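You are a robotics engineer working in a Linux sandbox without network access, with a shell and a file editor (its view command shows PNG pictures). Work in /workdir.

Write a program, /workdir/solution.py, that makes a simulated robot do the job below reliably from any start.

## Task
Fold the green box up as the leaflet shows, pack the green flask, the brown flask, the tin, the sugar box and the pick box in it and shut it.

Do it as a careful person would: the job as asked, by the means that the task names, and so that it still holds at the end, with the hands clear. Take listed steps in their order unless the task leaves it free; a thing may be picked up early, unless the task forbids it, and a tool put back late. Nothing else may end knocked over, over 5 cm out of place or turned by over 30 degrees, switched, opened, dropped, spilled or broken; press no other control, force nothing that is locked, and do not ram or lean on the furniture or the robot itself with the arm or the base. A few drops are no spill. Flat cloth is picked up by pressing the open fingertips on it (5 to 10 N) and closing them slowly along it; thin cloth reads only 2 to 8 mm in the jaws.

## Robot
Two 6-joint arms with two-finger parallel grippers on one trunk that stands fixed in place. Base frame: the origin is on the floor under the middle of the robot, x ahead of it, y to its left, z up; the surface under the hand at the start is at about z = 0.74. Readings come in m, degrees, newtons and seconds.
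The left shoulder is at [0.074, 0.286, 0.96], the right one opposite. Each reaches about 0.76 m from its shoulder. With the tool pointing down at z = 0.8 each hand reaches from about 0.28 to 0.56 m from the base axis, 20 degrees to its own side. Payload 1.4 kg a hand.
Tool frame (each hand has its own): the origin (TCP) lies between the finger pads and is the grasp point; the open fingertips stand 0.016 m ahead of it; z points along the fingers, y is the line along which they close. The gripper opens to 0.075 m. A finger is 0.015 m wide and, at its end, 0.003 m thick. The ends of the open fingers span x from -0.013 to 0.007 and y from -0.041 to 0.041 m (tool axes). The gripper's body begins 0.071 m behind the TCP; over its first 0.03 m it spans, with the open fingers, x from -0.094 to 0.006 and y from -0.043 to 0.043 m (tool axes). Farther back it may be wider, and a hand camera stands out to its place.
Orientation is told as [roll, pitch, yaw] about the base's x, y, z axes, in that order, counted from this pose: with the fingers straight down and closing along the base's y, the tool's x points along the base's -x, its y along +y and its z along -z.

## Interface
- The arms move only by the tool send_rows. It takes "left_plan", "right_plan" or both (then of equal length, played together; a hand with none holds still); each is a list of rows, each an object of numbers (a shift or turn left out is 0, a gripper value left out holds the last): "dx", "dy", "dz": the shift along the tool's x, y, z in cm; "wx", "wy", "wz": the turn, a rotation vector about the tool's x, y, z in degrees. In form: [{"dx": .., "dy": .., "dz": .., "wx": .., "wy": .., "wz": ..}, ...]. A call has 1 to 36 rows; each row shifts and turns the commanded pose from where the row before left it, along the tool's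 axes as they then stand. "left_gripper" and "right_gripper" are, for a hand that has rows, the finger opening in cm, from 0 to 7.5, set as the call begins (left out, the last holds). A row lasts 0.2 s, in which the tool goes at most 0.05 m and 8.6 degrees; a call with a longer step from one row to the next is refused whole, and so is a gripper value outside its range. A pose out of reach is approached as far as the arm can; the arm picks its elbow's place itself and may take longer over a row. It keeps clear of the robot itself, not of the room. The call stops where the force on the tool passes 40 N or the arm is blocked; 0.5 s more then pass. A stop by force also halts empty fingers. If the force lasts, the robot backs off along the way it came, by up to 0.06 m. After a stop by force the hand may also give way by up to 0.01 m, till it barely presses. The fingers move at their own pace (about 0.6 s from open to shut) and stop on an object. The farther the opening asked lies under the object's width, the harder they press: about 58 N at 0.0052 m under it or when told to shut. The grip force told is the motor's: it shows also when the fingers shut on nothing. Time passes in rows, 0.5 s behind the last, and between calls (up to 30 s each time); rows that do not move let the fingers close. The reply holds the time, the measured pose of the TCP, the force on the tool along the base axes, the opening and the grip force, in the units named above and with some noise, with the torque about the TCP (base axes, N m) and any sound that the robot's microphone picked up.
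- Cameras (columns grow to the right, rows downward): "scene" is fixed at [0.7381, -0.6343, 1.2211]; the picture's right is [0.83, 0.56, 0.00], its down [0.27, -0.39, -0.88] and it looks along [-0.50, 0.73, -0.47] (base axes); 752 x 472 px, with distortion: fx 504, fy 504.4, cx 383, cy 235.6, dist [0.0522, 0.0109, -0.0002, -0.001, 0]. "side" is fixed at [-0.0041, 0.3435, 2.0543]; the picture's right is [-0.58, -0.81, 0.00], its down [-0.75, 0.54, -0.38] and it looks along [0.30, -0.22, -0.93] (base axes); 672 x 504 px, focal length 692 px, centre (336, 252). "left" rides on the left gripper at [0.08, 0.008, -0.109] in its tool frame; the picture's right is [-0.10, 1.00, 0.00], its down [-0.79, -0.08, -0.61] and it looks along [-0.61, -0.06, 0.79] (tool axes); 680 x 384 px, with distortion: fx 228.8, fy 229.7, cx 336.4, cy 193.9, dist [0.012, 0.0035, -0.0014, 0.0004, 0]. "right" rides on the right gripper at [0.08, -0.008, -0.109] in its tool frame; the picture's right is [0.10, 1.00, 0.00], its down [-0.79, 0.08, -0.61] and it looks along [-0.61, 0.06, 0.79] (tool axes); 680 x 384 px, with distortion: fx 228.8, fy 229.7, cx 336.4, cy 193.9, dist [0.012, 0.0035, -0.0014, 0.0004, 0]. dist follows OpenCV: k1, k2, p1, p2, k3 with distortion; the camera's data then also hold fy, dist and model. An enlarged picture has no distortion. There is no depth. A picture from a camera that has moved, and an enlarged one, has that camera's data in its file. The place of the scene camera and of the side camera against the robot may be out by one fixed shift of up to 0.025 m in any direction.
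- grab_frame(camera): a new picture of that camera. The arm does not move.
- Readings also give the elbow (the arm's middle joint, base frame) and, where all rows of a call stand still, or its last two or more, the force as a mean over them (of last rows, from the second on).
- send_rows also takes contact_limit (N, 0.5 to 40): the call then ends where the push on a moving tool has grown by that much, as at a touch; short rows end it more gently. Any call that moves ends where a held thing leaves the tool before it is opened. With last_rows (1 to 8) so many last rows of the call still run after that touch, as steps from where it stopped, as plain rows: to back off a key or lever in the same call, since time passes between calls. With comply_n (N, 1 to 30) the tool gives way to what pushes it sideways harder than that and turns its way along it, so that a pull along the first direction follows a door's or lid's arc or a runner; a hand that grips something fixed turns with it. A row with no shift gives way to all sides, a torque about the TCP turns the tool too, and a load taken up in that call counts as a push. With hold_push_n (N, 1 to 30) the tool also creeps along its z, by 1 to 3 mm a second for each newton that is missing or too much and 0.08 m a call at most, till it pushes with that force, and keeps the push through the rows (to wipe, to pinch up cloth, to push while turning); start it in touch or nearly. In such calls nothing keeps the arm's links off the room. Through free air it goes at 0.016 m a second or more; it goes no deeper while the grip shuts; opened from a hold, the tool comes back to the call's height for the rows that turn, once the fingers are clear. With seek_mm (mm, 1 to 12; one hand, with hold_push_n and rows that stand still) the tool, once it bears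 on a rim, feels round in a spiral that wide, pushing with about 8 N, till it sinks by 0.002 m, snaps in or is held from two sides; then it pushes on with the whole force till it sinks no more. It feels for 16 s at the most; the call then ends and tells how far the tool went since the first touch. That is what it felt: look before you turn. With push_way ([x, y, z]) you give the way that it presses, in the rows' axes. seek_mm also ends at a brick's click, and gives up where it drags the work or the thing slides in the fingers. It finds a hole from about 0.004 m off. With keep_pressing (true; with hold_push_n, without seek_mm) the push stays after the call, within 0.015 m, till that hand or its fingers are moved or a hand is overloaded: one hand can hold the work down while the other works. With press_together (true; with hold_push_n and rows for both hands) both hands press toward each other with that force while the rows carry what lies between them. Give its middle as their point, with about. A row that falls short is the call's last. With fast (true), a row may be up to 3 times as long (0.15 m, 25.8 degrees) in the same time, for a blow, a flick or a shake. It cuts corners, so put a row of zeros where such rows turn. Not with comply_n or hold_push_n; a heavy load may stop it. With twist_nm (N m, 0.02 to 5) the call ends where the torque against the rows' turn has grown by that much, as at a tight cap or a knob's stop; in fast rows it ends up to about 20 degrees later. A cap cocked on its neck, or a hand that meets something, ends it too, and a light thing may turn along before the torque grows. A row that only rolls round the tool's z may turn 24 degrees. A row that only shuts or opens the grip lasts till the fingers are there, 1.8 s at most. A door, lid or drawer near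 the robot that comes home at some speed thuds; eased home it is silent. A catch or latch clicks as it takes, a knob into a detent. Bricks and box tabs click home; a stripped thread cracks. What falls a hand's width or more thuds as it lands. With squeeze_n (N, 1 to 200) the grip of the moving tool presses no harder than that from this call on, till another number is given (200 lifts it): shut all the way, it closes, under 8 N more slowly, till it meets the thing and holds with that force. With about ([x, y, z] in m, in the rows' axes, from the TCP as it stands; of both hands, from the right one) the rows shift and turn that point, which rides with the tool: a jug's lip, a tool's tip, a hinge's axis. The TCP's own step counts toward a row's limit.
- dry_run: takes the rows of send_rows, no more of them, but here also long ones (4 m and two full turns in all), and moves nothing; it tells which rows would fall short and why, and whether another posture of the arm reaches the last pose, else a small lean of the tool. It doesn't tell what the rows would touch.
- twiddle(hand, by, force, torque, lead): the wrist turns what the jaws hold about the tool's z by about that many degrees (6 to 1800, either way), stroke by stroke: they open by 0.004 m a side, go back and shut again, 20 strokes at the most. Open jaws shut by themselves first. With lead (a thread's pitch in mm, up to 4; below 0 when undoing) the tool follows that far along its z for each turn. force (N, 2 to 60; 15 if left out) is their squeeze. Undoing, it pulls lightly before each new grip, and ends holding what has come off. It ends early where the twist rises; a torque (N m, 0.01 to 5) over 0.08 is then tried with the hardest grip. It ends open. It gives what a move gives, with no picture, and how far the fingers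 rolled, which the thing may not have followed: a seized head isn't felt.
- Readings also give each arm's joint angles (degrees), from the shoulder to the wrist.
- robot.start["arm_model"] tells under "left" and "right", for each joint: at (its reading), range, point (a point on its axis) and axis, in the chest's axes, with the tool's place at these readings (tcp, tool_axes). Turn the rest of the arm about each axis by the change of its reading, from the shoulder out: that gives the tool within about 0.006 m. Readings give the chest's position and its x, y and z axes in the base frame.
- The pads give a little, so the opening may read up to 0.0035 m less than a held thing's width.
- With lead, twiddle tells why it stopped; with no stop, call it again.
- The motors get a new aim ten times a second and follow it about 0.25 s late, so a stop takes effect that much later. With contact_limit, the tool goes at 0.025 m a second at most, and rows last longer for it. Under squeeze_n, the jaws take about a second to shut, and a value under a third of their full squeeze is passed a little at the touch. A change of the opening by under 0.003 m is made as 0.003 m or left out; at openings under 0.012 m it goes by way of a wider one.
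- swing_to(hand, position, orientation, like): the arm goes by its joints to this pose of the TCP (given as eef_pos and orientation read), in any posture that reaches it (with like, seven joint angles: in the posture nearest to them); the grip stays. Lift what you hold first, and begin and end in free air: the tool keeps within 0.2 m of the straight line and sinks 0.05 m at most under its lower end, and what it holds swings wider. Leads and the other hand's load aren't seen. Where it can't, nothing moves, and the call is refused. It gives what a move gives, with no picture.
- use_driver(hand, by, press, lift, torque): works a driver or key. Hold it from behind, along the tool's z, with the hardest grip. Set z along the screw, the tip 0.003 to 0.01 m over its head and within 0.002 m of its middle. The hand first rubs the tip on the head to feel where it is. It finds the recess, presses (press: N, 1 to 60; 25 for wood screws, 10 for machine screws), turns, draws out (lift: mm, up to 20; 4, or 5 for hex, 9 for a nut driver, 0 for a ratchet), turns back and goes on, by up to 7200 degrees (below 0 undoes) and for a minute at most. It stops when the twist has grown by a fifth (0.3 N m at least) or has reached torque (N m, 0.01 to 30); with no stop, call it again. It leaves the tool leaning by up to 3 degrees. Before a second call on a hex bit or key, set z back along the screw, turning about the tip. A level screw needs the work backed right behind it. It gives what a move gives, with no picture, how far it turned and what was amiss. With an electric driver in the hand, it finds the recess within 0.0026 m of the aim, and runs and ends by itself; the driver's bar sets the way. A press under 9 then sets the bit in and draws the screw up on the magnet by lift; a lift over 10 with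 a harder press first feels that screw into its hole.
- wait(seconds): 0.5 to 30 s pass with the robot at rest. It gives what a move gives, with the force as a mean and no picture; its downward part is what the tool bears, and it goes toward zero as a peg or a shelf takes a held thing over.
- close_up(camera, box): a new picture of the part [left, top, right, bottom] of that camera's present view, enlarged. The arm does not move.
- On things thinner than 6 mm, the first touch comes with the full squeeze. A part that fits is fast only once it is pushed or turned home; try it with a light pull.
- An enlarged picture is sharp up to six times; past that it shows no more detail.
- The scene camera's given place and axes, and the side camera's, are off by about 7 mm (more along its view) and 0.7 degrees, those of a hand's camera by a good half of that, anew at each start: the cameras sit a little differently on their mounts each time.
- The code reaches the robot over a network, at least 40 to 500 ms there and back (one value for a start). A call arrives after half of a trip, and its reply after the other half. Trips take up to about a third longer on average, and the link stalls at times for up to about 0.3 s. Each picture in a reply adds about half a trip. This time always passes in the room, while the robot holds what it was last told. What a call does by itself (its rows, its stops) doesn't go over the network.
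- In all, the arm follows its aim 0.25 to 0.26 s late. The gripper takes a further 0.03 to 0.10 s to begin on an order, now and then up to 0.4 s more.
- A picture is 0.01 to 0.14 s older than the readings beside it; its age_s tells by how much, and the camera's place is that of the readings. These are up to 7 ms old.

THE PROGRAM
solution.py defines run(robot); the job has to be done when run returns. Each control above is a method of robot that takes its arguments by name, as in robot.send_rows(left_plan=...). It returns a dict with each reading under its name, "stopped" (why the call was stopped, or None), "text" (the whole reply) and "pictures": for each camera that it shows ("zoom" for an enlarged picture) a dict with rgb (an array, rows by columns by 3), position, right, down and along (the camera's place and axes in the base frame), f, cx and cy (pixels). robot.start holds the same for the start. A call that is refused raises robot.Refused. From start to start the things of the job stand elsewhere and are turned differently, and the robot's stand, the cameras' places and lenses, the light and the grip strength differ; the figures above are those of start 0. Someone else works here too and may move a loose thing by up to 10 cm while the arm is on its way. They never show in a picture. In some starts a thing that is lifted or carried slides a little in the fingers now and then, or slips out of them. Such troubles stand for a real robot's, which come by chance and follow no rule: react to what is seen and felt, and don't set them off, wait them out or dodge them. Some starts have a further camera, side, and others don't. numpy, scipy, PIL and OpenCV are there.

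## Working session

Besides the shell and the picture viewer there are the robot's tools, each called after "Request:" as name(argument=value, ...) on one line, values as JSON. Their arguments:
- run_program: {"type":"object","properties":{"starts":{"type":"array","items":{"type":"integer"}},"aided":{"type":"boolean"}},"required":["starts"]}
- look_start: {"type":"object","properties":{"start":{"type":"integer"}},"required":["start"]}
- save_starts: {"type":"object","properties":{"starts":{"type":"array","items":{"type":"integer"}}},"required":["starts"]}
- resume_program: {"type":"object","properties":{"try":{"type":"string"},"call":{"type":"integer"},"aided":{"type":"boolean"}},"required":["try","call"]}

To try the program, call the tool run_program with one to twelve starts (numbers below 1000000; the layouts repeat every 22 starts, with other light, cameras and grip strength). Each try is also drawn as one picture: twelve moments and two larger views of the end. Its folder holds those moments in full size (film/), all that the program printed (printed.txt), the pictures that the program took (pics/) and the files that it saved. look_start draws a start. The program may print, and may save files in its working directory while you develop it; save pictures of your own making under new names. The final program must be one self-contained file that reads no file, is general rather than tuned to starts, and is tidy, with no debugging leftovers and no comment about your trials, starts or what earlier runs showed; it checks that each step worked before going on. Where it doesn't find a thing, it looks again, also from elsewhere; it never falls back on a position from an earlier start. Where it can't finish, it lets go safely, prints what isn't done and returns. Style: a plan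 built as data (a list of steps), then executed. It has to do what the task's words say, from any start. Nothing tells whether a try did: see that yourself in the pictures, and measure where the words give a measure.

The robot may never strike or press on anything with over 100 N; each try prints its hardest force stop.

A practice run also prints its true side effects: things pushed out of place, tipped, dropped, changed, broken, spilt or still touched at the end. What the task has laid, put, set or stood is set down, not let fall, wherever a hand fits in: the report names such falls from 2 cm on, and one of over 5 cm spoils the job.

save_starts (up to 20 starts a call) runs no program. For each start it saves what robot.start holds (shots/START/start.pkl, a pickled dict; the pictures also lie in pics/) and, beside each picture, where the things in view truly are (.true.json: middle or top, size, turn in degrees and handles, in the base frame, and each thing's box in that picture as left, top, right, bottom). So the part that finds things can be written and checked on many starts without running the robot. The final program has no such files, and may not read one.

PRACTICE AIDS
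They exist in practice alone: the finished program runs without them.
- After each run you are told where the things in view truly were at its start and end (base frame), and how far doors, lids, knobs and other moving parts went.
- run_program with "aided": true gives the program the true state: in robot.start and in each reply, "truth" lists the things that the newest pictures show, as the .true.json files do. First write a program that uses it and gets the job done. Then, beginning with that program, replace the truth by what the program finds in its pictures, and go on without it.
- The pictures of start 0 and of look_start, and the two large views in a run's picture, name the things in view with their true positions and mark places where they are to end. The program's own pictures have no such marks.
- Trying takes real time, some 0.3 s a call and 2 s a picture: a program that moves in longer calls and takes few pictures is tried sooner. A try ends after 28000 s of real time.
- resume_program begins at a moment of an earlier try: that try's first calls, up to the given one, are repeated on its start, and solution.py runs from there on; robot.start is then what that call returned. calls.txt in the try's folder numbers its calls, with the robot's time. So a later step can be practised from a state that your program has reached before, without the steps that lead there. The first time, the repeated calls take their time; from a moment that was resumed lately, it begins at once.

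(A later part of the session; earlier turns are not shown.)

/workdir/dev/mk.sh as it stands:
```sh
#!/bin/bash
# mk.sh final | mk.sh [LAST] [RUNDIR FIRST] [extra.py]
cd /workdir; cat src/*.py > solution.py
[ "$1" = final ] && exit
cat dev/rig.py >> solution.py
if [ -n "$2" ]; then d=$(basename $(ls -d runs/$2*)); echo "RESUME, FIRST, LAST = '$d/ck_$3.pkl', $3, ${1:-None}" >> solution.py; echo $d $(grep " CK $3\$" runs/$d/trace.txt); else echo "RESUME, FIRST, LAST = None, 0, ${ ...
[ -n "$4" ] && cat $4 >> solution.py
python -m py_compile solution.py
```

```bash
cd /workdir && cat src/f_bench.py src/i_plan.py dev/rig.py dev/mock.py
```

```text
# ---------------------------------------------------------------- finding and shifting the box

FLOOR = TABLE + THICK / 2
PARKING = {"left": tip_pose(attitude(200), (.3, .47, .94)), "right": tip_pose(attitude(180), (.33, -.3, .95))}
VIEWS = {"whole": tip_pose(attitude(180), (-.07, -.03, .21)), "walls": tip_pose(attitude(90), (0, .03, .21)),
         "wings": tip_pose(attitude(90, 0, 10), (0, -.1, .2)), "flap": tip_pose(attitude(90, 0, 15), (0, -.2, .2))}
# Views to calibrate from: the fingertips' place in the box's frame, and the hand's spin, sideways lean and outward tilt.
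FIRST_LESSONS = {"left": [(-.06, .05, .12, 0, 0, 15), (0, -.05, .1, 60, 0, 10)]}
LESSONS = {"left": [(-.06, .05, .12, 0, 0, 15), (.1, -.02, .1, 85, 0, 10), (-.1, -.05, .1, 85, 0, 10),
                    (0, -.1, .1, -75, 20, 10), (.1, -.2, .1, 0, -25, 35), (0, .03, .2, -90, 0, 0)],
           "right": [(-.08, -.3, .14, 0, 0, 25), (-.03, -.25, .1, 70, 0, 30), (0, -.2, .1, -70, 15, 35),
                     (0, -.15, .1, 0, -20, 45)]}
FRONT_GRIP = tip_pose(attitude(180, -15), (0, .0783, .026))
BODY = .234       # the least x that a hand may be sent to


class Bench(Hands):
    """Knows where the box stands and how it is folded, and shifts it to where the hands reach it well."""

    def __init__(self, robot):
        super().__init__(robot)
        self.B, self.angles, self.locked = None, dict(FLAT), False
        self.room, self.body, self.braced, self.packed = None, BODY, {}, {}

    def sight(self, camera, goods_hide=False):
        picture = self.robot.grab_frame(camera=camera)["pictures"][camera]
        C = self.now(camera) @ self.arm[camera].mount() if camera in HANDS else camera_pose(picture)
        hiding = [apply(self.now(h), piece) for h in HANDS for piece in hand_hulls(self.width(h))]
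        hiding += [apply(self.B @ X, GOODS[name].hull) for name, X in self.packed.items() if goods_hide]
        if self.carried:
            h, name, X = self.carried
            hiding.append(apply(self.now(h) @ X, GOODS[name].hull))
        return Sight(picture, C, hiding)

    def clearance(self):
        """The height at which a hand passes over the box."""
        F = frames(np.eye(4), self.angles)
        return .03 + max(.02, *(apply(F[name], panel.outline)[:, 2].max() for name, panel in PANELS.items()))

    def placed(self, ways):
        return [way._replace(pose=None if way.pose is None else self.B @ way.pose, force=self.B[:3, :3] @ way.force)
                for way in ways]

    def work(self, h, *ways, width=None, **options):
        """Moves a hand along ways that are given in the box's frame."""
        self.go({h: self.placed(ways)}, None if width is None else {h: width}, **options)

    def travel(self, h, T, width=None, height=None):
        """Brings a hand over the box to a pose; the opening changes only once the fingers are clear."""
        self.braced.pop(h, None)
        height = height or self.clearance()
        ways = self.over(h, T, height)
        if width is None:
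            return self.go({h: ways})
        if abs(width - self.width(h)) > .003 and apply(self.goal(h), TIP)[2] < TABLE + height - .02:
            self.go({h: ways[:2]})
            ways = ways[2:]
        self.go({h: ways}, {h: width}, squeeze_n=200)

    def park(self, h):
        if apart(self.goal(h), PARKING[h])[0] > .02:
            self.travel(h, self.eased(h, PARKING[h]), height=self.B is None and .1)

    def look(self, h, changed=(), search=False):
        """Takes the box's place and the changed folds from a hand's picture; tells whether it shows the box so."""
        sight = self.sight(h, goods_hide=True)
        spread = {name: 15 if name in changed else 3 if abs(angle) > 5 else 1 for name, angle in self.angles.items()}

        def fitted(place):
            fit = sight.fit(sight.C, place, self.angles, spread)
            if not changed:
                return fit
            folds = sight.refold(fit.camera, fit.place, fit.angles, changed)
            return max(fit, sight.fit(sight.C, fit.place, folds, spread, (5, 3, 3)), key=lambda f: f.merit)

        fit = fitted(self.B)
        if search and fit.share < .7:
            fit = max(fit, *map(fitted, sight.search(self.B, self.angles)[:4]), key=lambda f: f.merit)
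        if fit.sound:
            self.B = fit.place
            self.angles.update({name: fit.angles[name] for name in changed if fit.doubt[name] < 6 and -9 < fit.angles[name] < 112})
        return fit.sound

    def survey(self, view="whole", *changed):
        """Looks the box over with the left hand, from elsewhere too if need be."""
        for view in (view, "walls" if view == "whole" else "whole"):
            self.travel("left", self.eased("left", self.B @ VIEWS[view]), 0)
            if self.look("left", changed, search=True):
                return
        raise Trouble("the box is not to be seen")

    def approach(self, h, T, width=None, height=None):
        """Brings a hand to a pose in the box's frame, and sees from there that the box has not been moved."""
        before = self.B
        self.travel(h, self.B @ T, width, height)
        if not self.look(h) or apart(before, self.B)[0] > .02:
            self.park(h)
            self.survey()
            if apart(before, self.B)[0] > .02:
                raise Trouble("the box has been moved")
            self.park("left")
            self.travel(h, self.B @ T, width)
        self.work(h, Way(T, speed=.03))
        self.settle(h)

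    def brace(self, h, at, lean):
        """Holds the card down on the table with shut fingers."""
        if self.braced.get(h) != (at, lean):
            T = self.eased(h, self.B @ tip_pose(attitude(*lean), (*at, THICK / 2)))
            self.travel(h, shifted(T, .012 * UP), 0)
            self.go({h: [Way(T, speed=.03), Way(force=-20 * UP, rest=1)]})
            self.braced[h] = at, lean

    def find_flat(self):
        """Finds the flat blank roughly, with whichever camera shows it."""
        for camera in ("scene", "left", "side", "right"):
            if camera in self.robot.start["pictures"]:
                sight = self.sight(camera)
                seen_from = find_blank(sight)
                if seen_from is not None:
                    B = sight.C @ inv(seen_from)
                    return planar(B[0, 3], B[1, 3], FLOOR, yaw_of(B))
        raise Trouble("the blank is not to be seen")

    def learn(self, h, T):
        self.travel(h, self.eased(h, T), 0, .09)
        sight = self.sight(h)
        seen_from = find_blank(sight, self.B)
        if seen_from is None and not self.arm[h].seen:
            seen_from = find_blank(sight)
        if seen_from is not None:
            if h == "left" and not self.arm[h].seen:
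                self.B = shifted(self.B, (sight.C - self.B @ seen_from)[:3, 3] * [1, 1, 0])
            self.arm[h].learn(self.joints(h), self.B @ seen_from)

    def calibrate(self, lessons):
        """Learns where the hands truly are from their views of the flat blank."""
        self.arm["left"].seen = []
        self.learn("left", self.B @ VIEWS["whole"])
        for h, views in lessons.items():
            for *place, spin, lean, tilt in views:
                tip = apply(self.B, place)
                out = unit((tip - foot(h)) * [1, 1, 0])
                self.learn(h, tip_pose(rot(np.cross(out, UP), tilt) @ rot(out, lean) @ rot(UP, spin) @ tool(-UP, -out), tip))
            if len(self.arm[h].seen) < min(len(views), 4):
                raise Trouble(f"the {h} hand's camera does not show the blank")
            if "right" in lessons:
                self.park(h)
        before = self.B
        self.survey()
        if apart(before, self.B)[0] > .006:
            raise Trouble("the blank has been moved")

    def set_up(self):
        """Finds the blank, draws it in front of the left arm and calibrates both arms on it."""
        self.arm = {h: Arm(h) for h in HANDS}
        self.B = self.find_flat()
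        self.calibrate(FIRST_LESSONS)
        if self.room is None:
            near = min(apply(self.B, panel.outline)[:, 0].min() for panel in PANELS.values())
            self.room = near, self.B[0, 3] + .215
        self.station("far")
        self.calibrate(LESSONS)

    def station(self, side, y=.35, yaw=0):
        """Shifts the box so that the left hand can work on its far side, its near side or its middle."""
        arm, (table_edge, leaflet) = self.arm["left"], self.room
        far = min(foot("left")[0] + arm.x[6] / 1000 + .513, leaflet) - .16
        q = arm.joints_for(tip_pose(rot((0, 1, 0), -4) @ attitude(270), (.28, y, TABLE)))[0]
        sent = self.command("left", q, np.r_[5, 0, -20, TIP])[0, 3]
        near, least = max(.28 + self.body - sent + .128, table_edge + .16), max(.37, table_edge + .1)
        low, high = {"far": (min(least, far - .03), far), "near": (near, max(near + .03, .45)),
                     "middle": (min(least, far - .01), far + .02)}[side]
        for _ in range(6):
            askew = abs((yaw_of(self.B) - yaw + 180) % 360 - 180) > (3 if self.locked else 14)
            if low <= self.B[0, 3] <= high and abs(self.B[1, 3] - y) < .018 and not askew:
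                return
            self.park("right")
            to = planar(np.clip(self.B[0, 3], low + .015, high - .015), y, FLOOR, yaw)
            (self.slide if self.locked else self.drag)(to)
            self.survey()
        raise Trouble("the box does not come to its place")

    def drag(self, to):
        """Draws the blank over the table with the fingertips pressed on its base."""
        T, down = tip_pose(attitude(180), (0, 0, THICK / 2)), -20 * UP
        self.approach("left", shifted(T, .02 * UP), .075)
        pull = down + 10 * unit((to - self.B)[:3, 3])
        self.work("left", Way(T, speed=.03), Way(force=down, rest=1))
        self.go({"left": [Way(force=pull), Way(to @ T, pull, .06, rest=1), Way(force=down), Way(),
                          Way(shifted(to @ T, .03 * UP))]})
        self.B = blend(self.B, to, .9)

    def grip_front(self):
        self.approach("left", shifted(FRONT_GRIP, .045 * UP), .035)
        self.work("left", Way(FRONT_GRIP, speed=.05))
        self.work("left", Way(rest=5), width=0, squeeze_n=30)
        if not .004 < self.width("left") < .016:
            raise Trouble("the front wall is not between the fingers")

    def carry_front(self, to):
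        shares = np.linspace(0, 1, int(apart(self.B, to)[1] / 15) + 2)[1:]
        self.go({"left": [Way(blend(self.B, to, t) @ FRONT_GRIP, -2 * UP, .06) for t in shares] + [Way(force=-2 * UP)]})
        self.B = to

    def release_front(self):
        self.work("left", Way(rest=2), Way(shifted(FRONT_GRIP, .06 * UP)), width=.035, squeeze_n=200)

    def slide(self, to):
        """Slides the folded tray over the table by its front wall."""
        self.grip_front()
        self.carry_front(to)
        self.release_front()


# ---------------------------------------------------------------- the plan

# A step names its action, the view in which it is checked and the least angles that its folds must show there.
Step = namedtuple("Step", "what action arguments view least", defaults=((), "whole", {}))
EARS = ("far front ear", "near front ear", "near back ear", "far back ear")
PLAN = [
    Step("find the blank and calibrate the arms", Packer.set_up),
    *(Step(f"fold the {side} side up", Packer.fold, (side,), "walls", {side: 74}) for side in ("far", "near")),
    Step("lift the edge of the inner wall", Packer.lift_edge, ("top",), "whole", {"top": LIFTED}),
    *(Step(f"turn the {ear} in", Packer.fold_ear, (ear,), "walls", {ear: 74}) for ear in EARS),
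    Step("crease the top of the front wall", Packer.fold, ("top",), "whole", {"top": 50}),
    Step("roll the front wall in and lock it", Packer.lock_front, (), "whole", {"front": 80}),
    *(Step(f"press the {ear} square", Packer.square_ear, (ear,), "walls", {ear: 78}) for ear in EARS[2:]),
    *(Step(f"fold the {wing} in", Packer.fold, (wing,), "wings", {wing: 76}) for wing in ("far wing", "near wing")),
    Step("fold the flap in", Packer.fold, ("flap",), "flap", {"flap": 55}),
    Step("fold the back wall up", Packer.fold_back, (), "whole", {"back": 15}),
    Step("raise the lid", Packer.raise_lid, (), "whole", {"back": 33, "lid": -9}),
    *(Step(f"pack the {name}", Packer.pack, (name,), "walls") for name in GOODS),
    Step("shut the lid", Packer.shut_lid, (), "whole", {"back": 82, "lid": 84})]
TRIES = 4


class Job(Packer):
    """Carries out steps, beginning each anew when it goes wrong."""

    def back_off(self):
        """Lets go and takes the hands away, upward first."""
        self.braced = {}
        for h in HANDS:
            try:
                if self.carried and self.carried[0] == h:
                    self.set_down()
                clear = self.eased(h, shifted(self.goal(h), .05 * UP * (self.goal(h)[2, 3] < TABLE + .15)))
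                self.go({h: [Way(rest=2), Way(clear, speed=.06)]}, {h: self.width(h) + .02}, squeeze_n=200)
                self.park(h)
            except (Trouble, self.robot.Refused) as trouble:
                print(f"Backing off: {trouble}")

    def carry_out(self, step):
        for attempt in range(TRIES):
            try:
                if attempt:
                    self.back_off()
                    if step is not PLAN[0]:
                        self.survey(step.view, *step.least)
                step.action(self, *step.arguments)
                if all(self.angles[name] >= least for name, least in step.least.items()):
                    return True
                raise Trouble("the fold does not stay")
            except (Trouble, self.robot.Refused) as trouble:
                print(f"Trying to {step.what}: {trouble}")
                self.body += .012 * ("body" in str(trouble))
        return False


def run(robot):
    job = Job(robot)
    for i, step in enumerate(PLAN):
        if not job.carry_out(step):
            print("Not done: " + "; ".join(step.what for step in PLAN[i:]))
            break
    job.back_off()


# ======== dev rig
import pickle, sys, time, traceback, os
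def true_name(n): return n[10:].replace("left", "far").replace("right", "near").replace("lid wing", "wing").replace("lid flap", "flap").replace(" side", "").replace("wall top", "top").replace(" wall", "")
def short(n): return "".join(w[0] for w in n.split()).upper() if " " in n else n
class Proxy:
    def __init__(s, robot): s.r, s.n, s.start, s.Refused, s.truth = robot, 0, robot.start, robot.Refused, robot.start.get("truth", [])
    def __getattr__(s, name):
        def call(**a):
            s.n += 1; r = getattr(s.r, name)(**a); s.truth = r.get("truth", []); return r
        return call
_find = find_good
def find_good(sight, *a): X, sight.score = _find(sight, *a); return X, sight.score
class Rig(Job):
    off = None
    def __init__(s, robot):
        super().__init__(Proxy(robot)); s.told = {}; s.shots = []; s.out = open("trace.txt", "w"); s.tB = None; s.tA = {}; s.tG = {}
    def say(s, *a):
        st = [f for f in traceback.extract_stack() if f.name not in ("say", "send", "take", "go", "work", "travel", "call", "look", "sight", "dwell", "<genexpr>", "<lambda>", "note")]
        print(s.robot.n, st[-1].name, *a, file=s.out, flush=True)
    def truth(s):
        for t in s.robot.truth:
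            if t["name"] == "green box": s.tB = planar(*t["centre"][:2], FLOOR, t["yaw"] + 180); s.tilt = t["tilt"]
            elif "now" in t and t["name"].startswith("green box"): s.tA[true_name(t["name"])] = t["now"]
            elif t["name"] in GOODS: s.tG[t["name"]] = t
        new = {k: round(v) for k, v in s.tA.items() if abs(v - s.told.get(k, 0)) > 1.6}; s.told.update(new); box = ""
        if s.off is not None and s.tB is not None:
            D = inv(s.B) @ s.off @ s.tB; box = "box %.0f %.0f %.0f%s" % (*D[:2, 3] * 1000, yaw_of(D), " t%d" % s.tilt if s.tilt > 1 else "")
        return box + " " + " ".join("%s=%d" % (short(k), v) for k, v in new.items())
    def send(s, poses, options): s.moved = list(poses); return super().send(poses, options)
    def take(s, reply):
        super().take(reply); h = s.moved[0]; I = inv(s.B) if s.B is not None else np.eye(4); at = s.load[h][3:]; p = apply(I @ s.now(h), at); r = lambda v: " ".join("%.0f" % x for x in v)
        s.say(h[0].upper(), r(p * 1000), "e", r((p - apply(I @ s.goal(h), at)) * 1000), "F", r(I[:3, :3] @ s.felt(h)) if not reply["stopped"] else "-", "w%.0f/%.0f" % (s.width(h) * 1000, reply[h + "_gripper_force"]), s.truth(), reply.get("heard") or "", reply["stopped"] or "")
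    def spot(s, camera, name, near, span):
        X = super().spot(camera, name, near, span); t = s.tG.get(name); s.shots[-1].update(good=name, near=near, span=span); e = ""
        if X is not None and t and s.off is not None: D = inv(X) @ s.off @ planar(*t["centre"], t["yaw"]); e = "err %.0f %.0f z%.0f yaw %.0f" % (*D[:2, 3] * 1000, (D[2, 3] - GOODS[name].height / 2) * 1000, yaw_of(D))
        s.say("SPOT", camera, name, "%.2f" % s.last_sight.score, e, "" if X is None else np.round(X[:2, 3], 3)); return X
    def sight(s, camera, goods_hide=False):
        si = super().sight(camera, goods_hide); s.truth_text = s.truth(); s.last_sight = si
        s.shots.append(dict(n=s.robot.n, camera=camera, picture={k: v for k, v in si.picture.items() if k != "rgb"}, C=si.C, hands=[(s.now(h), s.width(h)) for h in HANDS], packed=dict(s.packed), carried=s.carried, B=s.B, angles=dict(s.angles), tB=None if s.off is None or s.tB is None else s.off @ s.tB, tA=dict(s.tA), tG=dict(s.tG), off=s.off, by=[f.name for f in traceback.extract_stack()[-5:-1]]))
        fit = si.fit; si.fits = []
        def logged(*a, **k): si.fits.append(fit(*a, **k)); return si.fits[-1]
        si.fit = logged; return si
    def look(s, h, changed=(), search=False):
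        ok = super().look(h, changed, search); fits = s.last_sight.fits; f = next((f for f in fits if f.place is s.B), max(fits, key=lambda f: f.merit)); s.shots[-1].update(changed=changed, search=search)
        s.say("LOOK" if ok else "BADLOOK", "n%d s%.2f c%.2f k%d" % (f.count, f.share, f.cover, len(fits)), *["%s:%.0f~%.1f/%.0f" % (short(n), f.angles[n], f.doubt[n], s.tA.get(n, -99)) for n in changed], "B %.0f %.0f %.0f" % (*s.B[:2, 3] * 1000, yaw_of(s.B)), s.truth(), s.truth_text.split(" ", 4)[-1] if s.off is not None else "")
        return ok
    def learn(s, h, T):
        n = len(s.arm[h].seen); super().learn(h, T); A = s.arm[h]
        s.say("LEARN", h, "fail" if len(A.seen) == n else "%.1fmm %.1fdeg" % tuple(np.multiply(apart(s.last_sight.C, A.seen[-1][2]), (1000, 1))))
    def mark(s, name):
        d = {k: v for k, v in s.__dict__.items() if k not in ("robot", "reply", "shots", "out", "last_sight")}; d["arm"] = {h: a.__dict__ for h, a in s.arm.items()}; d["calls"] = s.robot.n; d["reply"] = {k: v for k, v in s.reply.items() if k != "pictures"}
        pickle.dump(d, open("ck_%s.pkl" % name, "wb")); s.say("CK", name)
    def restore(s, path):
        d = pickle.load(open(path, "rb"))
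        for h, a in d.pop("arm").items(): s.arm[h].__dict__.update(a)
        s.robot.n = d.pop("calls"); s.__dict__.update(d); s.robot.start = {**s.robot.start, "pictures": dict.fromkeys(("scene", "left", "right"))}
def run(robot):
    g = Rig(robot); t0 = time.time(); notes = []
    global TRIES; TRIES = 2
    try:
        if RESUME: g.restore("/workdir/runs/" + RESUME)
        for i, step in list(enumerate(PLAN))[FIRST:LAST]:
            g.say("STEP", i, step.what); ok = g.carry_out(step)
            if i == 0 and g.tB is not None: g.off = g.B @ inv(g.tB); g.say("ARMS", *[np.round(a.x[:9], 1) for a in g.arm.values()], np.round(g.room, 3))
            notes += ["%s=%.0f" % (short(n), g.tA.get(n, -99)) for n in step.least]
            if not ok: print("GAVE UP at", i); break
            g.mark(i + 1)
        if LAST is None or LAST >= len(PLAN): g.back_off()
    except Exception as e: print("CRASH", repr(e), [(t.name, t.lineno) for t in traceback.extract_tb(e.__traceback__)][-4:])
    print(*notes, "calls", g.robot.n, "sim %.0f real %.0f" % (g.reply["time_s"], time.time() - t0)); pickle.dump(g.shots, open("shots.pkl", "wb"))
"""Ideal robot and ideal eyes, to catch crashes and reach problems: mock.py starts..."""
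import sys, os, glob, json, pickle, io, contextlib, time, traceback
ns={}; exec(compile(open('/workdir/solution.py').read(),'solution.py','exec'),ns); globals().update(ns)
os.makedirs('/tmp/mock',exist_ok=True); os.chdir('/tmp/mock')
class R:
    class Refused(Exception): pass
    def __init__(s,k):
        s.start=pickle.load(open('/workdir/shots/%d/start.pkl'%k,'rb')); s.cmd={h:read_pose(s.start,h) for h in HANDS}; s.r=dict(s.start); s.rows=0; s.low=9; s.T={}; s.margin=(99,'')
        for f in glob.glob('/workdir/shots/%d/pics/*.true.json'%k):
            for t in json.load(open(f))['things']: s.T[t['name']]=t
    def send_rows(s,**a):
        s.rows+=len(a.get('left_plan') or a['right_plan']); assert len(a.get('left_plan') or a['right_plan'])<=36
        for h in HANDS:
            for r in a.get(h+'_plan',[]):
                d=[r.get(x,0) for x in('dx','dy','dz','wx','wy','wz')]
                assert np.linalg.norm(d[:3])<=5 and np.linalg.norm(d[3:])<=8.6,d
                s.cmd[h]=nudge(s.cmd[h],np.r_[np.array(d[:3])/100,np.radians(d[3:])]); s.low=min(s.low,s.cmd[h][0,3])
            T=fk(h,s.job.aim[h]); s.r[h+'_eef_pos']=list(T[:3,3]); s.r[h+'_orientation']=list(Rotation.from_matrix(T[:3,:3]@DOWN).as_euler('xyz',degrees=True))
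            if h+'_gripper' in a: s.r[h+'_gripper_width']=max(a[h+'_gripper']/100,.009*(a.get('squeeze_n')==30),GOODS[s.job.wanted].width*(a.get('squeeze_n',99)<20) if hasattr(s.job,'wanted') else 0)
        return dict(s.r,pictures={},stopped=None,text='',heard='click' if a.get('squeeze_n')==30 else None)
    def wait(s,seconds): return dict(s.r,pictures={},stopped=None,text='')
class M(ns['Rig']):
    def find_flat(s): b=s.robot.r.T['green box']; return planar(*b['centre'][:2],FLOOR,b['yaw']+180)
    def learn(s,h,T): s.travel(h,s.eased(h,T),0,.09); s.arm[h].seen.append(0)
    def look(s,h,changed=(),search=False): return True
    def mark(s,n): pass
    def spot(s,h,name,near,span):
        s.wanted=name; t=s.robot.r.T[name]; X=s.lying.get(name); X=planar(*t['centre'][:2],TABLE+BOARD,t['yaw']) if X is None else X
        return X if np.abs(X[:2,3]-near[:2]).max()<span+.01 else None
    lying={}
    def lay(s,T): X=T@s.carried[2]; s.lying={**s.lying,s.carried[1]:planar(*X[:3,3],yaw_of(X))}; super().lay(T)
    def __init__(s,robot):
        super().__init__(robot); robot.job=s
    def track(s,h,ways):
        rows=super().track(h,ways); Q=np.array([r[0] for r in rows]); m=np.minimum(Q-LIMITS[:,0],LIMITS[:,1]-Q); m[:,2]=Q[:,2]-14-10; r=s.robot.r
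        if m.min()<r.margin[0]: r.margin=(round(m.min()),h,'J%d'%(m.min(0).argmin()+1),*[f.name for f in traceback.extract_stack() if f.name not in('go','work','travel','track','<dictcomp>')][-2:])
        return rows
ns['Rig']=M
for k in map(int,sys.argv[1:]):
    r=R(k); t0=time.time(); print(k,end=' '); buf=io.StringIO()
    with contextlib.redirect_stdout(buf): ns['run'](r)
    L=buf.getvalue().splitlines(); print(*dict.fromkeys(L[:-1]),L[-1][L[-1].index('calls'):][:9],'rows',r.rows,'lowx %.3f'%r.low,r.margin,'cpu %.0f'%(time.time()-t0),sep=' | ')
```

```bash
cd /workdir && cat src/g_folding.py
```

```text
# ---------------------------------------------------------------- folding

# How a panel is folded: the box's station and the view that shows the fold; the hand, its place along the crease
# and its attitude; where and how the other hand braces; the angle to bend it to and the force that this takes;
# and the angle that it should spring back to.
Fold = namedtuple("Fold", "station view hand along attitude brace peak need rest")
LID_BRACE = (-.02, -.26), (180, -10, -15)
FOLDS = {
    "far": Fold("far", "walls", "left", -.02, (270,), ((-.03, -.19), (330, -7, -14)), 147, 3.5, 87),
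    "near": Fold("near", "walls", "left", -.02, (270,), ((0, -.19), (180, -21, -21)), 147, 3.5, 87),
    "top": Fold("middle", "whole", "left", -.025, (180,), LID_BRACE, 132, 3.5, 68),
    "front": Fold("middle", "whole", "left", -.02, (180,), LID_BRACE, 92, 3.5, 90),
    "far wing": Fold("far", "wings", "left", -.215, (270,), ((-.07, -.31), (330, -10, -15)), 146, 5, 86),
    "near wing": Fold("near", "wings", "left", -.228, (255,), ((.07, -.31), (225, -15, -25)), 146, 5, 86),
    "flap": Fold("middle", "flap", "right", -.02, (180, -15, -10), ((0, 0), (180, 0, 5)), 116, 5, 66)}
LENGTHS = {"top": .0572, "front": .057}       # with what hangs on them
LOCKED = {"far": 89, "near": 89, "far front ear": 90, "near front ear": 90, "front": 90, "top": 83, "inner": 97}
SET = .58                                     # the share of a bend that stays
LIFTED = 8                                    # the angle from which a finger gets behind a panel
EARS_STOP = 138                               # where a side's ears meet the flat walls


class Folder(Bench):
    """Folds the blank. The card springs back, so each crease is bent past its angle and held there."""

    def crease(self, name, along, **angles):
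        crease = Crease(frames(np.eye(4), {**self.angles, **angles}), name, along)
        crease.length = LENGTHS.get(name, crease.length)
        return crease

    def greatest(self, at, angles):
        """The first of the angles at which the left hand reaches the pose, else the last."""
        return next((a for a in angles if self.arm["left"].joints_for(self.B @ at(a))[1] > 1), angles[-1])

    def pinch(self, name, slide=.008):
        """Takes the flat panel between its edge and its crease and rolls it up a little."""
        fold = FOLDS[name]
        crease, R = self.crease(name, fold.along), attitude(fold.attitude[0])
        side, width = np.sign(R[:, 1] @ crease.flat), crease.length + .009
        press = -20 * UP - (7 if "right" in self.braced else 4.5) * crease.flat

        def bearing(inner):
            return 0, -side * inner * width / 2, TIP[2]

        def outside(gap, z=0):
            tip = crease.at + crease.flat * (crease.length + gap) + UP * (z - THICK / 2)
            return tip_pose(rot(crease.axis, -6) @ R, tip, side * width / 2)

        def rolled(angle, z=0):
            tip = crease.at - crease.flat * .009 + UP * (z + THICK / 2)
            return tip_pose(rot(crease.axis, angle) @ R, tip, -side * width / 2)

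        def rolling(angle, rest=0):
            return Way(rolled(angle), press, rest=rest, at=bearing(np.interp(angle, (-4, -1), (.4, 1))))

        self.approach("left", outside(slide, .02), width)
        peak = self.greatest(lambda angle: rolled(angle, .01), range(42, 27, -2))
        self.work("left", Way(outside(slide), speed=.03), Way(force=-4 * UP, at=bearing(-1)),
                  Way(outside(-.001), -4 * (UP + crease.flat), .03, rest=1, at=bearing(-1)))
        self.work("left", Way(rolled(-4), press, at=bearing(.4)))
        self.work("left", Way(force=press, rest=3, at=bearing(.4)), width=crease.length - .006, squeeze_n=11)
        self.work("left", *map(rolling, range(-3, 5)))
        self.work("left", *map(rolling, (6, 9, *np.linspace(12, peak, 10))), rolling(peak, 8),
                  width=crease.length - .02, squeeze_n=13)
        self.work("left", Way(at=bearing(1)), Way(rolled(peak, .01)), Way(rolled(peak / 2, .03)), Way(rolled(0, .04)),
                  width=.075, squeeze_n=200)
        self.angles[name] = 12

    def lift_edge(self, name, slide=.008):
        """Pinches a panel up until a finger can get behind it."""
        fold = FOLDS[name]
        self.station(fold.station)
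        for _ in range(3):
            if self.angles[name] >= LIFTED:
                return
            self.brace("right", *fold.brace) if fold.hand == "left" else self.park("right")
            self.angles[name] = 0
            self.pinch(name, slide)
            self.survey(fold.view, name)
        if self.angles[name] < LIFTED:
            raise Trouble(f"the {name} panel slips from the fingers")

    def sweep(self, name, peak, stay=False):
        """Pushes a raised panel round its crease with the inside of one finger; tells how far it was bent."""
        fold = FOLDS[name]
        h, crease, R = fold.hand, self.crease(name, fold.along), attitude(*fold.attitude)
        start, need, length = self.angles[name], fold.need, crease.length
        finger = 0, np.sign(R[:, 1] @ crease.flat) * .0375, TIP[2]
        depth, clear = min(.013, length * np.sin(np.radians(start))), .015 if stay else .009

        def at(angle, gap=0):
            if angle < 89:
                tip = crease.at + crease.out(angle) * length + crease.flat * (gap + .001) - UP * depth
            else:
                tip = crease.at + crease.out(angle) * (length - .012) - crease.inward(angle) * (THICK / 2 + gap)
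            return tip_pose(R, tip, finger[1])

        def pushing(angle, speed=.05):
            force = crease.inward(angle) * need * min(1, .2 + (angle - start) / 50)
            return Way(at(angle), force - crease.out(angle) * np.interp(angle, (45, 80), (3.5, 0)), speed, at=finger)

        def reached():
            tip = apply(inv(self.B) @ self.now(h), finger) - crease.at
            return np.degrees(np.arctan2(tip @ UP, tip @ crease.flat) + THICK / 2 / (length - .012))

        self.approach(h, shifted(at(start, clear), .015 * UP), .075)
        ways, last = [Way(at(start, clear), speed=.04), pushing(start, .03)], start
        stiff = name in ("far", "near")
        for end in (peak,) if stay else (100, min(peak, EARS_STOP) if stiff else peak):
            self.work(h, *ways, *map(pushing, np.linspace(last, end, int(abs(end - last) / 15) + 2)[1:]))
            ways, last, need = [], end, np.clip(self.B[:3, :3] @ crease.inward(end) @ self.felt(h), 1, 8)
        if stay:
            return reached()
        way = crease.inward(163 if stiff else peak)
        for force in (8, 16, 21, 25, 28, 31, 33) if stiff else need + np.arange(4):
            self.work(h, Way(at(peak), way * force, .03, rest=3, at=finger),
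                      Way(at(peak - 3 * stiff), way * min(force, 8), .03, rest=1, at=finger))
            if reached() > peak - 2:
                break
        self.dwell(8)
        peak = reached()
        back = [Way(at(a, .002), crease.inward(a) * need * (a - 90) / (last - 90), .06, at=finger)
                for a in np.linspace(last, 90, 4)[1:]]
        self.work(h, *back, Way(at(90, .015)), Way(shifted(at(90, .015), .04 * UP)))
        self.angles[name] = SET * peak
        return peak

    def fold(self, name):
        """Folds a panel up, and bends it farther as long as it springs back too much."""
        fold = FOLDS[name]
        other, peak = "right" if fold.hand == "left" else "left", fold.peak
        for _ in range(3):
            if self.angles[name] > fold.rest - 4:
                break
            self.lift_edge(name)
            self.brace(other, *fold.brace)
            reached = self.sweep(name, peak)
            if other == "left":
                self.park("right")
            self.survey(fold.view, name)
            peak = np.clip(reached + (fold.rest - self.angles[name]) / SET, fold.peak - 10, fold.peak + 14)

    def turn_ear(self, name, peak=150):
        """Takes an ear between the fingers and turns it in about its crease."""
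        side = name.split()[0]
        s = 1 if side == "far" else -1
        crease, start = self.crease(name, s * .1424, **{side: 90}), self.angles[name]

        def at(angle, z=0):
            tip = crease.at + crease.out(angle) * (.039 + s * .003) + UP * z
            return tip_pose(tool(-UP, s * crease.out(max(angle, 0))), tip)

        self.approach("left", at(start, .03), .035)
        self.work("left", Way(at(start), speed=.05))
        self.work("left", Way(), width=.004)
        self.work("left", *(Way(at(angle)) for angle in np.linspace(start, peak, 12)[1:]))
        self.dwell(5)
        self.work("left", *(Way(at(angle)) for angle in np.linspace(peak, 86, 6)[1:]))
        self.work("left", Way(), Way(at(86, .04)), width=.016)
        self.angles[name] = SET * peak

    def press_ear(self, name, peak=161):
        """Presses a turned ear on toward its side wall with the shut fingers."""
        side = name.split()[0]
        s = 1 if side == "far" else -1
        crease, start = self.crease(name, s * .1454, **{side: 89}), min(self.angles[name], 83)

        def at(angle, gap=0, z=0, push=0):
            tip = crease.at + crease.out(angle) * (.034 + s * .004) - crease.inward(angle) * (.008 + gap) + UP * z
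            return Way(tip_pose(tool(-UP, s * crease.out(angle)), tip), crease.inward(angle) * push)

        self.approach("left", at(start, .009, .025).pose, 0)
        self.work("left", at(start, .009), at(start),
                  *(at(a, push=np.interp(a, (start, peak), (.5, 1.5))) for a in np.linspace(start, peak, 8)[1:]))
        self.dwell(5)
        self.work("left", *map(at, np.linspace(peak, 85, 5)[1:]), at(85, .005), at(85, .005, .035))
        self.angles[name] = SET * peak

    def square_ear(self, name):
        """Turns an ear in, or presses it on if it has been turned before."""
        self.station("middle")
        self.brace("right", *LID_BRACE)
        (self.turn_ear if self.angles[name] < 65 else self.press_ear)(name)
        self.survey("walls", name, name.split()[0])

    def fold_ear(self, name):
        """Turns an ear in until it stays nearly square."""
        for _ in range(3):
            if self.angles[name] < 78:
                self.square_ear(name)

    def lock_front(self):
        """Raises the front wall, rolls the inner wall over the ears and presses its tabs into their slots."""
        def at(roll, width, z, push=0, down=0, finger=1):
            T = tip_pose(rot((1, 0, 0), -roll) @ attitude(180), (-.02, .0832, z), width / 2)
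            return Way(T, np.array([0, -push, -down]), .04, at=(0, finger * width / 2, TIP[2]))

        self.lift_edge("front", max(.02, .008 + LENGTHS["top"] * np.cos(np.radians(self.angles["top"] - 12))))
        self.brace("right", *LID_BRACE)
        self.sweep("front", 92, stay=True)
        roll = self.greatest(lambda angle: at(angle, .038, .044).pose, range(45, 34, -2))
        for width in (.075, .062, .05, .038):
            self.work("left", at(roll, width, .044, 3), width=width)
        self.work("left", at(20, .038, .044, 2, 2), at(0, .038, .042, 1, 4), at(0, .038, .032, 0, 4))
        for width, z in ((.028, .028), (.018, .022)):
            self.work("left", at(0, width, z, 0, 3), width=width)
        self.work("left", at(0, .027, .03, 0, 3, -1), width=.027)
        if apply(self.now("left"), TIP)[2] < FLOOR + .045:
            self.work("left", at(0, .027, .003, 0, 4, -1))
            self.work("left", at(0, .02, .003, finger=-1), width=.02)
            for squeeze in (15, 30):
                self.work("left", at(0, .009, .003, finger=-1)._replace(rest=3), width=0, squeeze_n=squeeze)
        self.work("left", Way(rest=2), at(0, .009, .085)._replace(speed=.08), width=.03, squeeze_n=200)
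        self.angles.update(LOCKED if self.clicks else {"front": 52, "top": 73, "inner": 30})
        self.survey("whole", "front")
        if not self.clicks or self.angles["front"] < 80:
            self.angles.update(top=73, inner=30)
            raise Trouble("the tabs have not clicked home")
        self.angles.update(LOCKED)
        self.locked = True

    def fold_back(self, peak=72):
        """Tips the tray by its front wall over toward the lid, which stays on the table."""
        def tipped(B, angle):
            return B @ planar(0, .0011 * angle, 0) @ hinged((1, 0, 0), angle, PANELS["back"].at) @ FRONT_GRIP

        self.station("middle")
        self.park("right")
        self.grip_front()
        self.go({"left": [Way(tipped(self.B, angle), -2 * UP) for angle in (10, 20, 30, 45, 60, peak)]})
        self.dwell(6)
        to = planar(self.B[0, 3], .31, FLOOR)
        self.go({"left": [Way(tipped(blend(to, self.B, a / peak), a)) for a in np.linspace(peak, 0, 6)[1:]]})
        self.B, self.angles["back"] = to, 26
        self.release_front()
        self.survey("whole", "back")

    @staticmethod
    def behind_lid(back, lid, radius=.133, gap=0):
        """The right hand's pose with its shut fingers behind the lid, at a distance from the lid's crease."""
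        def out(angle):
            return np.array([0, -np.cos(np.radians(angle)), np.sin(np.radians(angle))])

        edge, slope = PANELS["back"].at + .053 * out(back) + .1529 * out(back + lid), max(back + lid, 60)
        tip = edge - (.1529 - radius) * out(slope) + (.0045 + gap) * out(slope - 90)
        return tip_pose(attitude(180, -25, -47), tip + (-.03, 0, 0))

    def raise_lid(self, peak=25):
        """Holds the tray and pushes the back wall upright and the lid a little over."""
        back, lid = self.angles["back"], self.angles["lid"]
        self.grip_front()
        self.carry_front(planar(self.B[0, 3], .3, FLOOR))
        self.travel("right", self.B @ self.behind_lid(back, lid, gap=.025), 0)
        self.work("right", *(Way(self.behind_lid(a, lid), speed=.08) for a in np.linspace(back, 90, 6)),
                  *(Way(self.behind_lid(90, a), speed=.08) for a in np.linspace(lid, peak, 3)[1:]))
        self.dwell(6)
        self.work("right", *(Way(self.behind_lid(a, peak * (a - 45) / 45)) for a in np.linspace(90, 45, 5)[1:]),
                  Way(self.behind_lid(45, 0, gap=.03)))
        self.angles.update(back=43, lid=7)
        self.park("right")
        self.release_front()
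        self.survey("whole", "back", "lid")

    def shut_lid(self):
        """Pushes the lid over with the right hand while the left one backs the box and guides the flap in."""
        def guide(v, z, lean=22, push=0, rest=0):
            return Way(tip_pose(attitude(180, 0, lean), (0, v + .003, z)), np.array([0, -push, 0]), .04, rest=rest)

        def lid_at(angle, radius=.09, press=0, speed=.08, rest=0):
            return Way(self.behind_lid(min(90, 88 + angle / 45), angle, radius), -press * UP, speed, rest=rest)

        self.station("middle", .28)
        back, lid = self.angles["back"], self.angles["lid"]
        self.approach("left", guide(.1, .065, 30).pose, 0)
        self.work("left", guide(.095, .03, 30), guide(.084, .025, 30))
        self.travel("right", self.B @ self.behind_lid(back, lid, gap=.025), 0)
        self.work("right", *(Way(self.behind_lid(a, lid), speed=.08) for a in np.linspace(back, 88, 4)),
                  *(lid_at(a, np.interp(a, (lid, 55), (.133, .09))) for a in np.linspace(lid, 55, 5)[1:]))
        self.go({"left": self.placed([guide(.1, .03, 30), guide(.105, .066)]), "right": self.placed([lid_at(71, press=3, speed=.05)])})
        self.angles.update(back=90, lid=68)
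        self.look("left", ("lid",))
        self.work("left", guide(.092, .066), guide(.08, .061, push=2), guide(.07, .059, push=4, rest=1))
        self.work("right", lid_at(80, press=6, speed=.03, rest=1))
        self.work("left", guide(.085, .07), guide(.11, .12))
        self.work("right", lid_at(90, press=6, speed=.03), Way(force=-14 * UP, rest=3))
        self.dwell(6)
        self.work("right", Way(), Way(self.behind_lid(90, 90, .09, .06)))
        self.angles.update(back=89, lid=91, flap=88)
        self.park("right")
        self.dwell(5)
        self.survey("whole", "back", "lid")
```

```bash
cd /workdir && dev/mk.sh && time python dev/mock.py 7 13 16; cat dev/lib2.py; ls runs | tail -8; ls shots
```

```text
7 Trying to pack the sugar box: the right hand does not reach so far | GAVE UP at 20 | calls 372 | rows | 3715 | lowx 0.237 | (2, 'left', 'J4', 'lift_edge', 'pinch') | cpu 18
13 Trying to pack the sugar box: the right hand does not reach so far | GAVE UP at 20 | calls 372 | rows | 3709 | lowx 0.273 | (2, 'left', 'J4', 'lift_edge', 'pinch') | cpu 18
16 calls 430 | rows | 4244 | lowx 0.220 | (2, 'left', 'J4', 'lift_edge', 'pinch') | cpu 20
import os, sys, glob, pickle, time, json
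for f in sorted(glob.glob('/workdir/src/[a-d]_*.py')): exec(compile(open(f).read(), f, 'exec'))
np.set_printoptions(precision=4, suppress=True, linewidth=170)
def sheet(ims, cols, name='v', k=1):
    ims=[cv2.resize(i,None,fx=k,fy=k,interpolation=cv2.INTER_AREA) for i in ims]
    h=max(i.shape[0] for i in ims); w=max(i.shape[1] for i in ims); rows=-(-len(ims)//cols)
    M=np.zeros((rows*h,cols*w,3),np.uint8)
    for j,i in enumerate(ims): M[j//cols*h:j//cols*h+i.shape[0], j%cols*w:j%cols*w+i.shape[1]]=i
    cv2.imwrite('/workdir/pics/%s.png'%name,M[:,:,::-1])
def last(k=1): return sorted(glob.glob('/workdir/runs/*'))[-k]
def load(d=None):
    d=d or last(); d=d if os.path.isdir(d) else glob.glob('/workdir/runs/'+d+'*')[0]
    return pickle.load(open(d+'/log.pkl','rb'))
def true_name(n): return n[10:].replace("left", "far").replace("right", "near").replace("lid wing", "wing").replace("lid flap", "flap").replace(" side", "").replace("wall top", "top").replace(" wall", "")
def truth(l):
    T=l.get("truth",[]); b=[t for t in T if t["name"]=="green box"]
    return (planar(*b[0]["centre"][:2],.7414,b[0]["yaw"]+180) if b else None), {true_name(t["name"]):t["now"] for t in T if "now" in t}
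def draw(s, C, B, angles, reach=3):
    im=(s.picture['rgb']*(.6+.4*s.open[...,None])).astype(np.uint8)
    i,P,slope,off,clear=s.edges(C,frames(B,angles),reach)
    for (x,y),o,c in zip(project(s.picture,C,P),off,clear): cv2.circle(im,(int(round(x)),int(round(y))),1,(255,255,0) if c>.3 and abs(o)<1.3 else (255,0,255),-1)
    return im
def shots(d):
    d=glob.glob('/workdir/runs/'+d+'*')[0]; S=pickle.load(open(d+'/shots.pkl','rb'))
    files=sorted(glob.glob(d+'/pics/*.png'),key=lambda f:int(os.path.basename(f).split('_')[0]))[-len(S):]
    for s,f in zip(S,files): s['file']=f; assert s['camera'] in f,(f,s['camera'])
    return {s['n']:s for s in S}
def sight_of(s): return Sight({**s['picture'],'rgb':cv2.imread(s['file'])[:,:,::-1].copy()},s['C'],[apply(T,p) for T,w in s['hands'] for p in hand_hulls(w)]+([apply(s['B']@X,GOODS[n].hull) for n,X in s.get('packed',{}).items()]+([apply(s['hands'][HANDS.index(s['carried'][0])][0]@s['carried'][2],GOODS[s['carried'][1]].hull)] if s.get('carried') else []) if 'changed' in s else []))
057_start0
058_start0
059_start0
059_start7
060_start0
061_start0
062_start0
063_start0
0
1
10
11
12
13
14
15
16
17
18
19
2
3
4
5
6
7
8
9
real	0m56.598s
user	0m55.976s
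sys	0m0.226s
```

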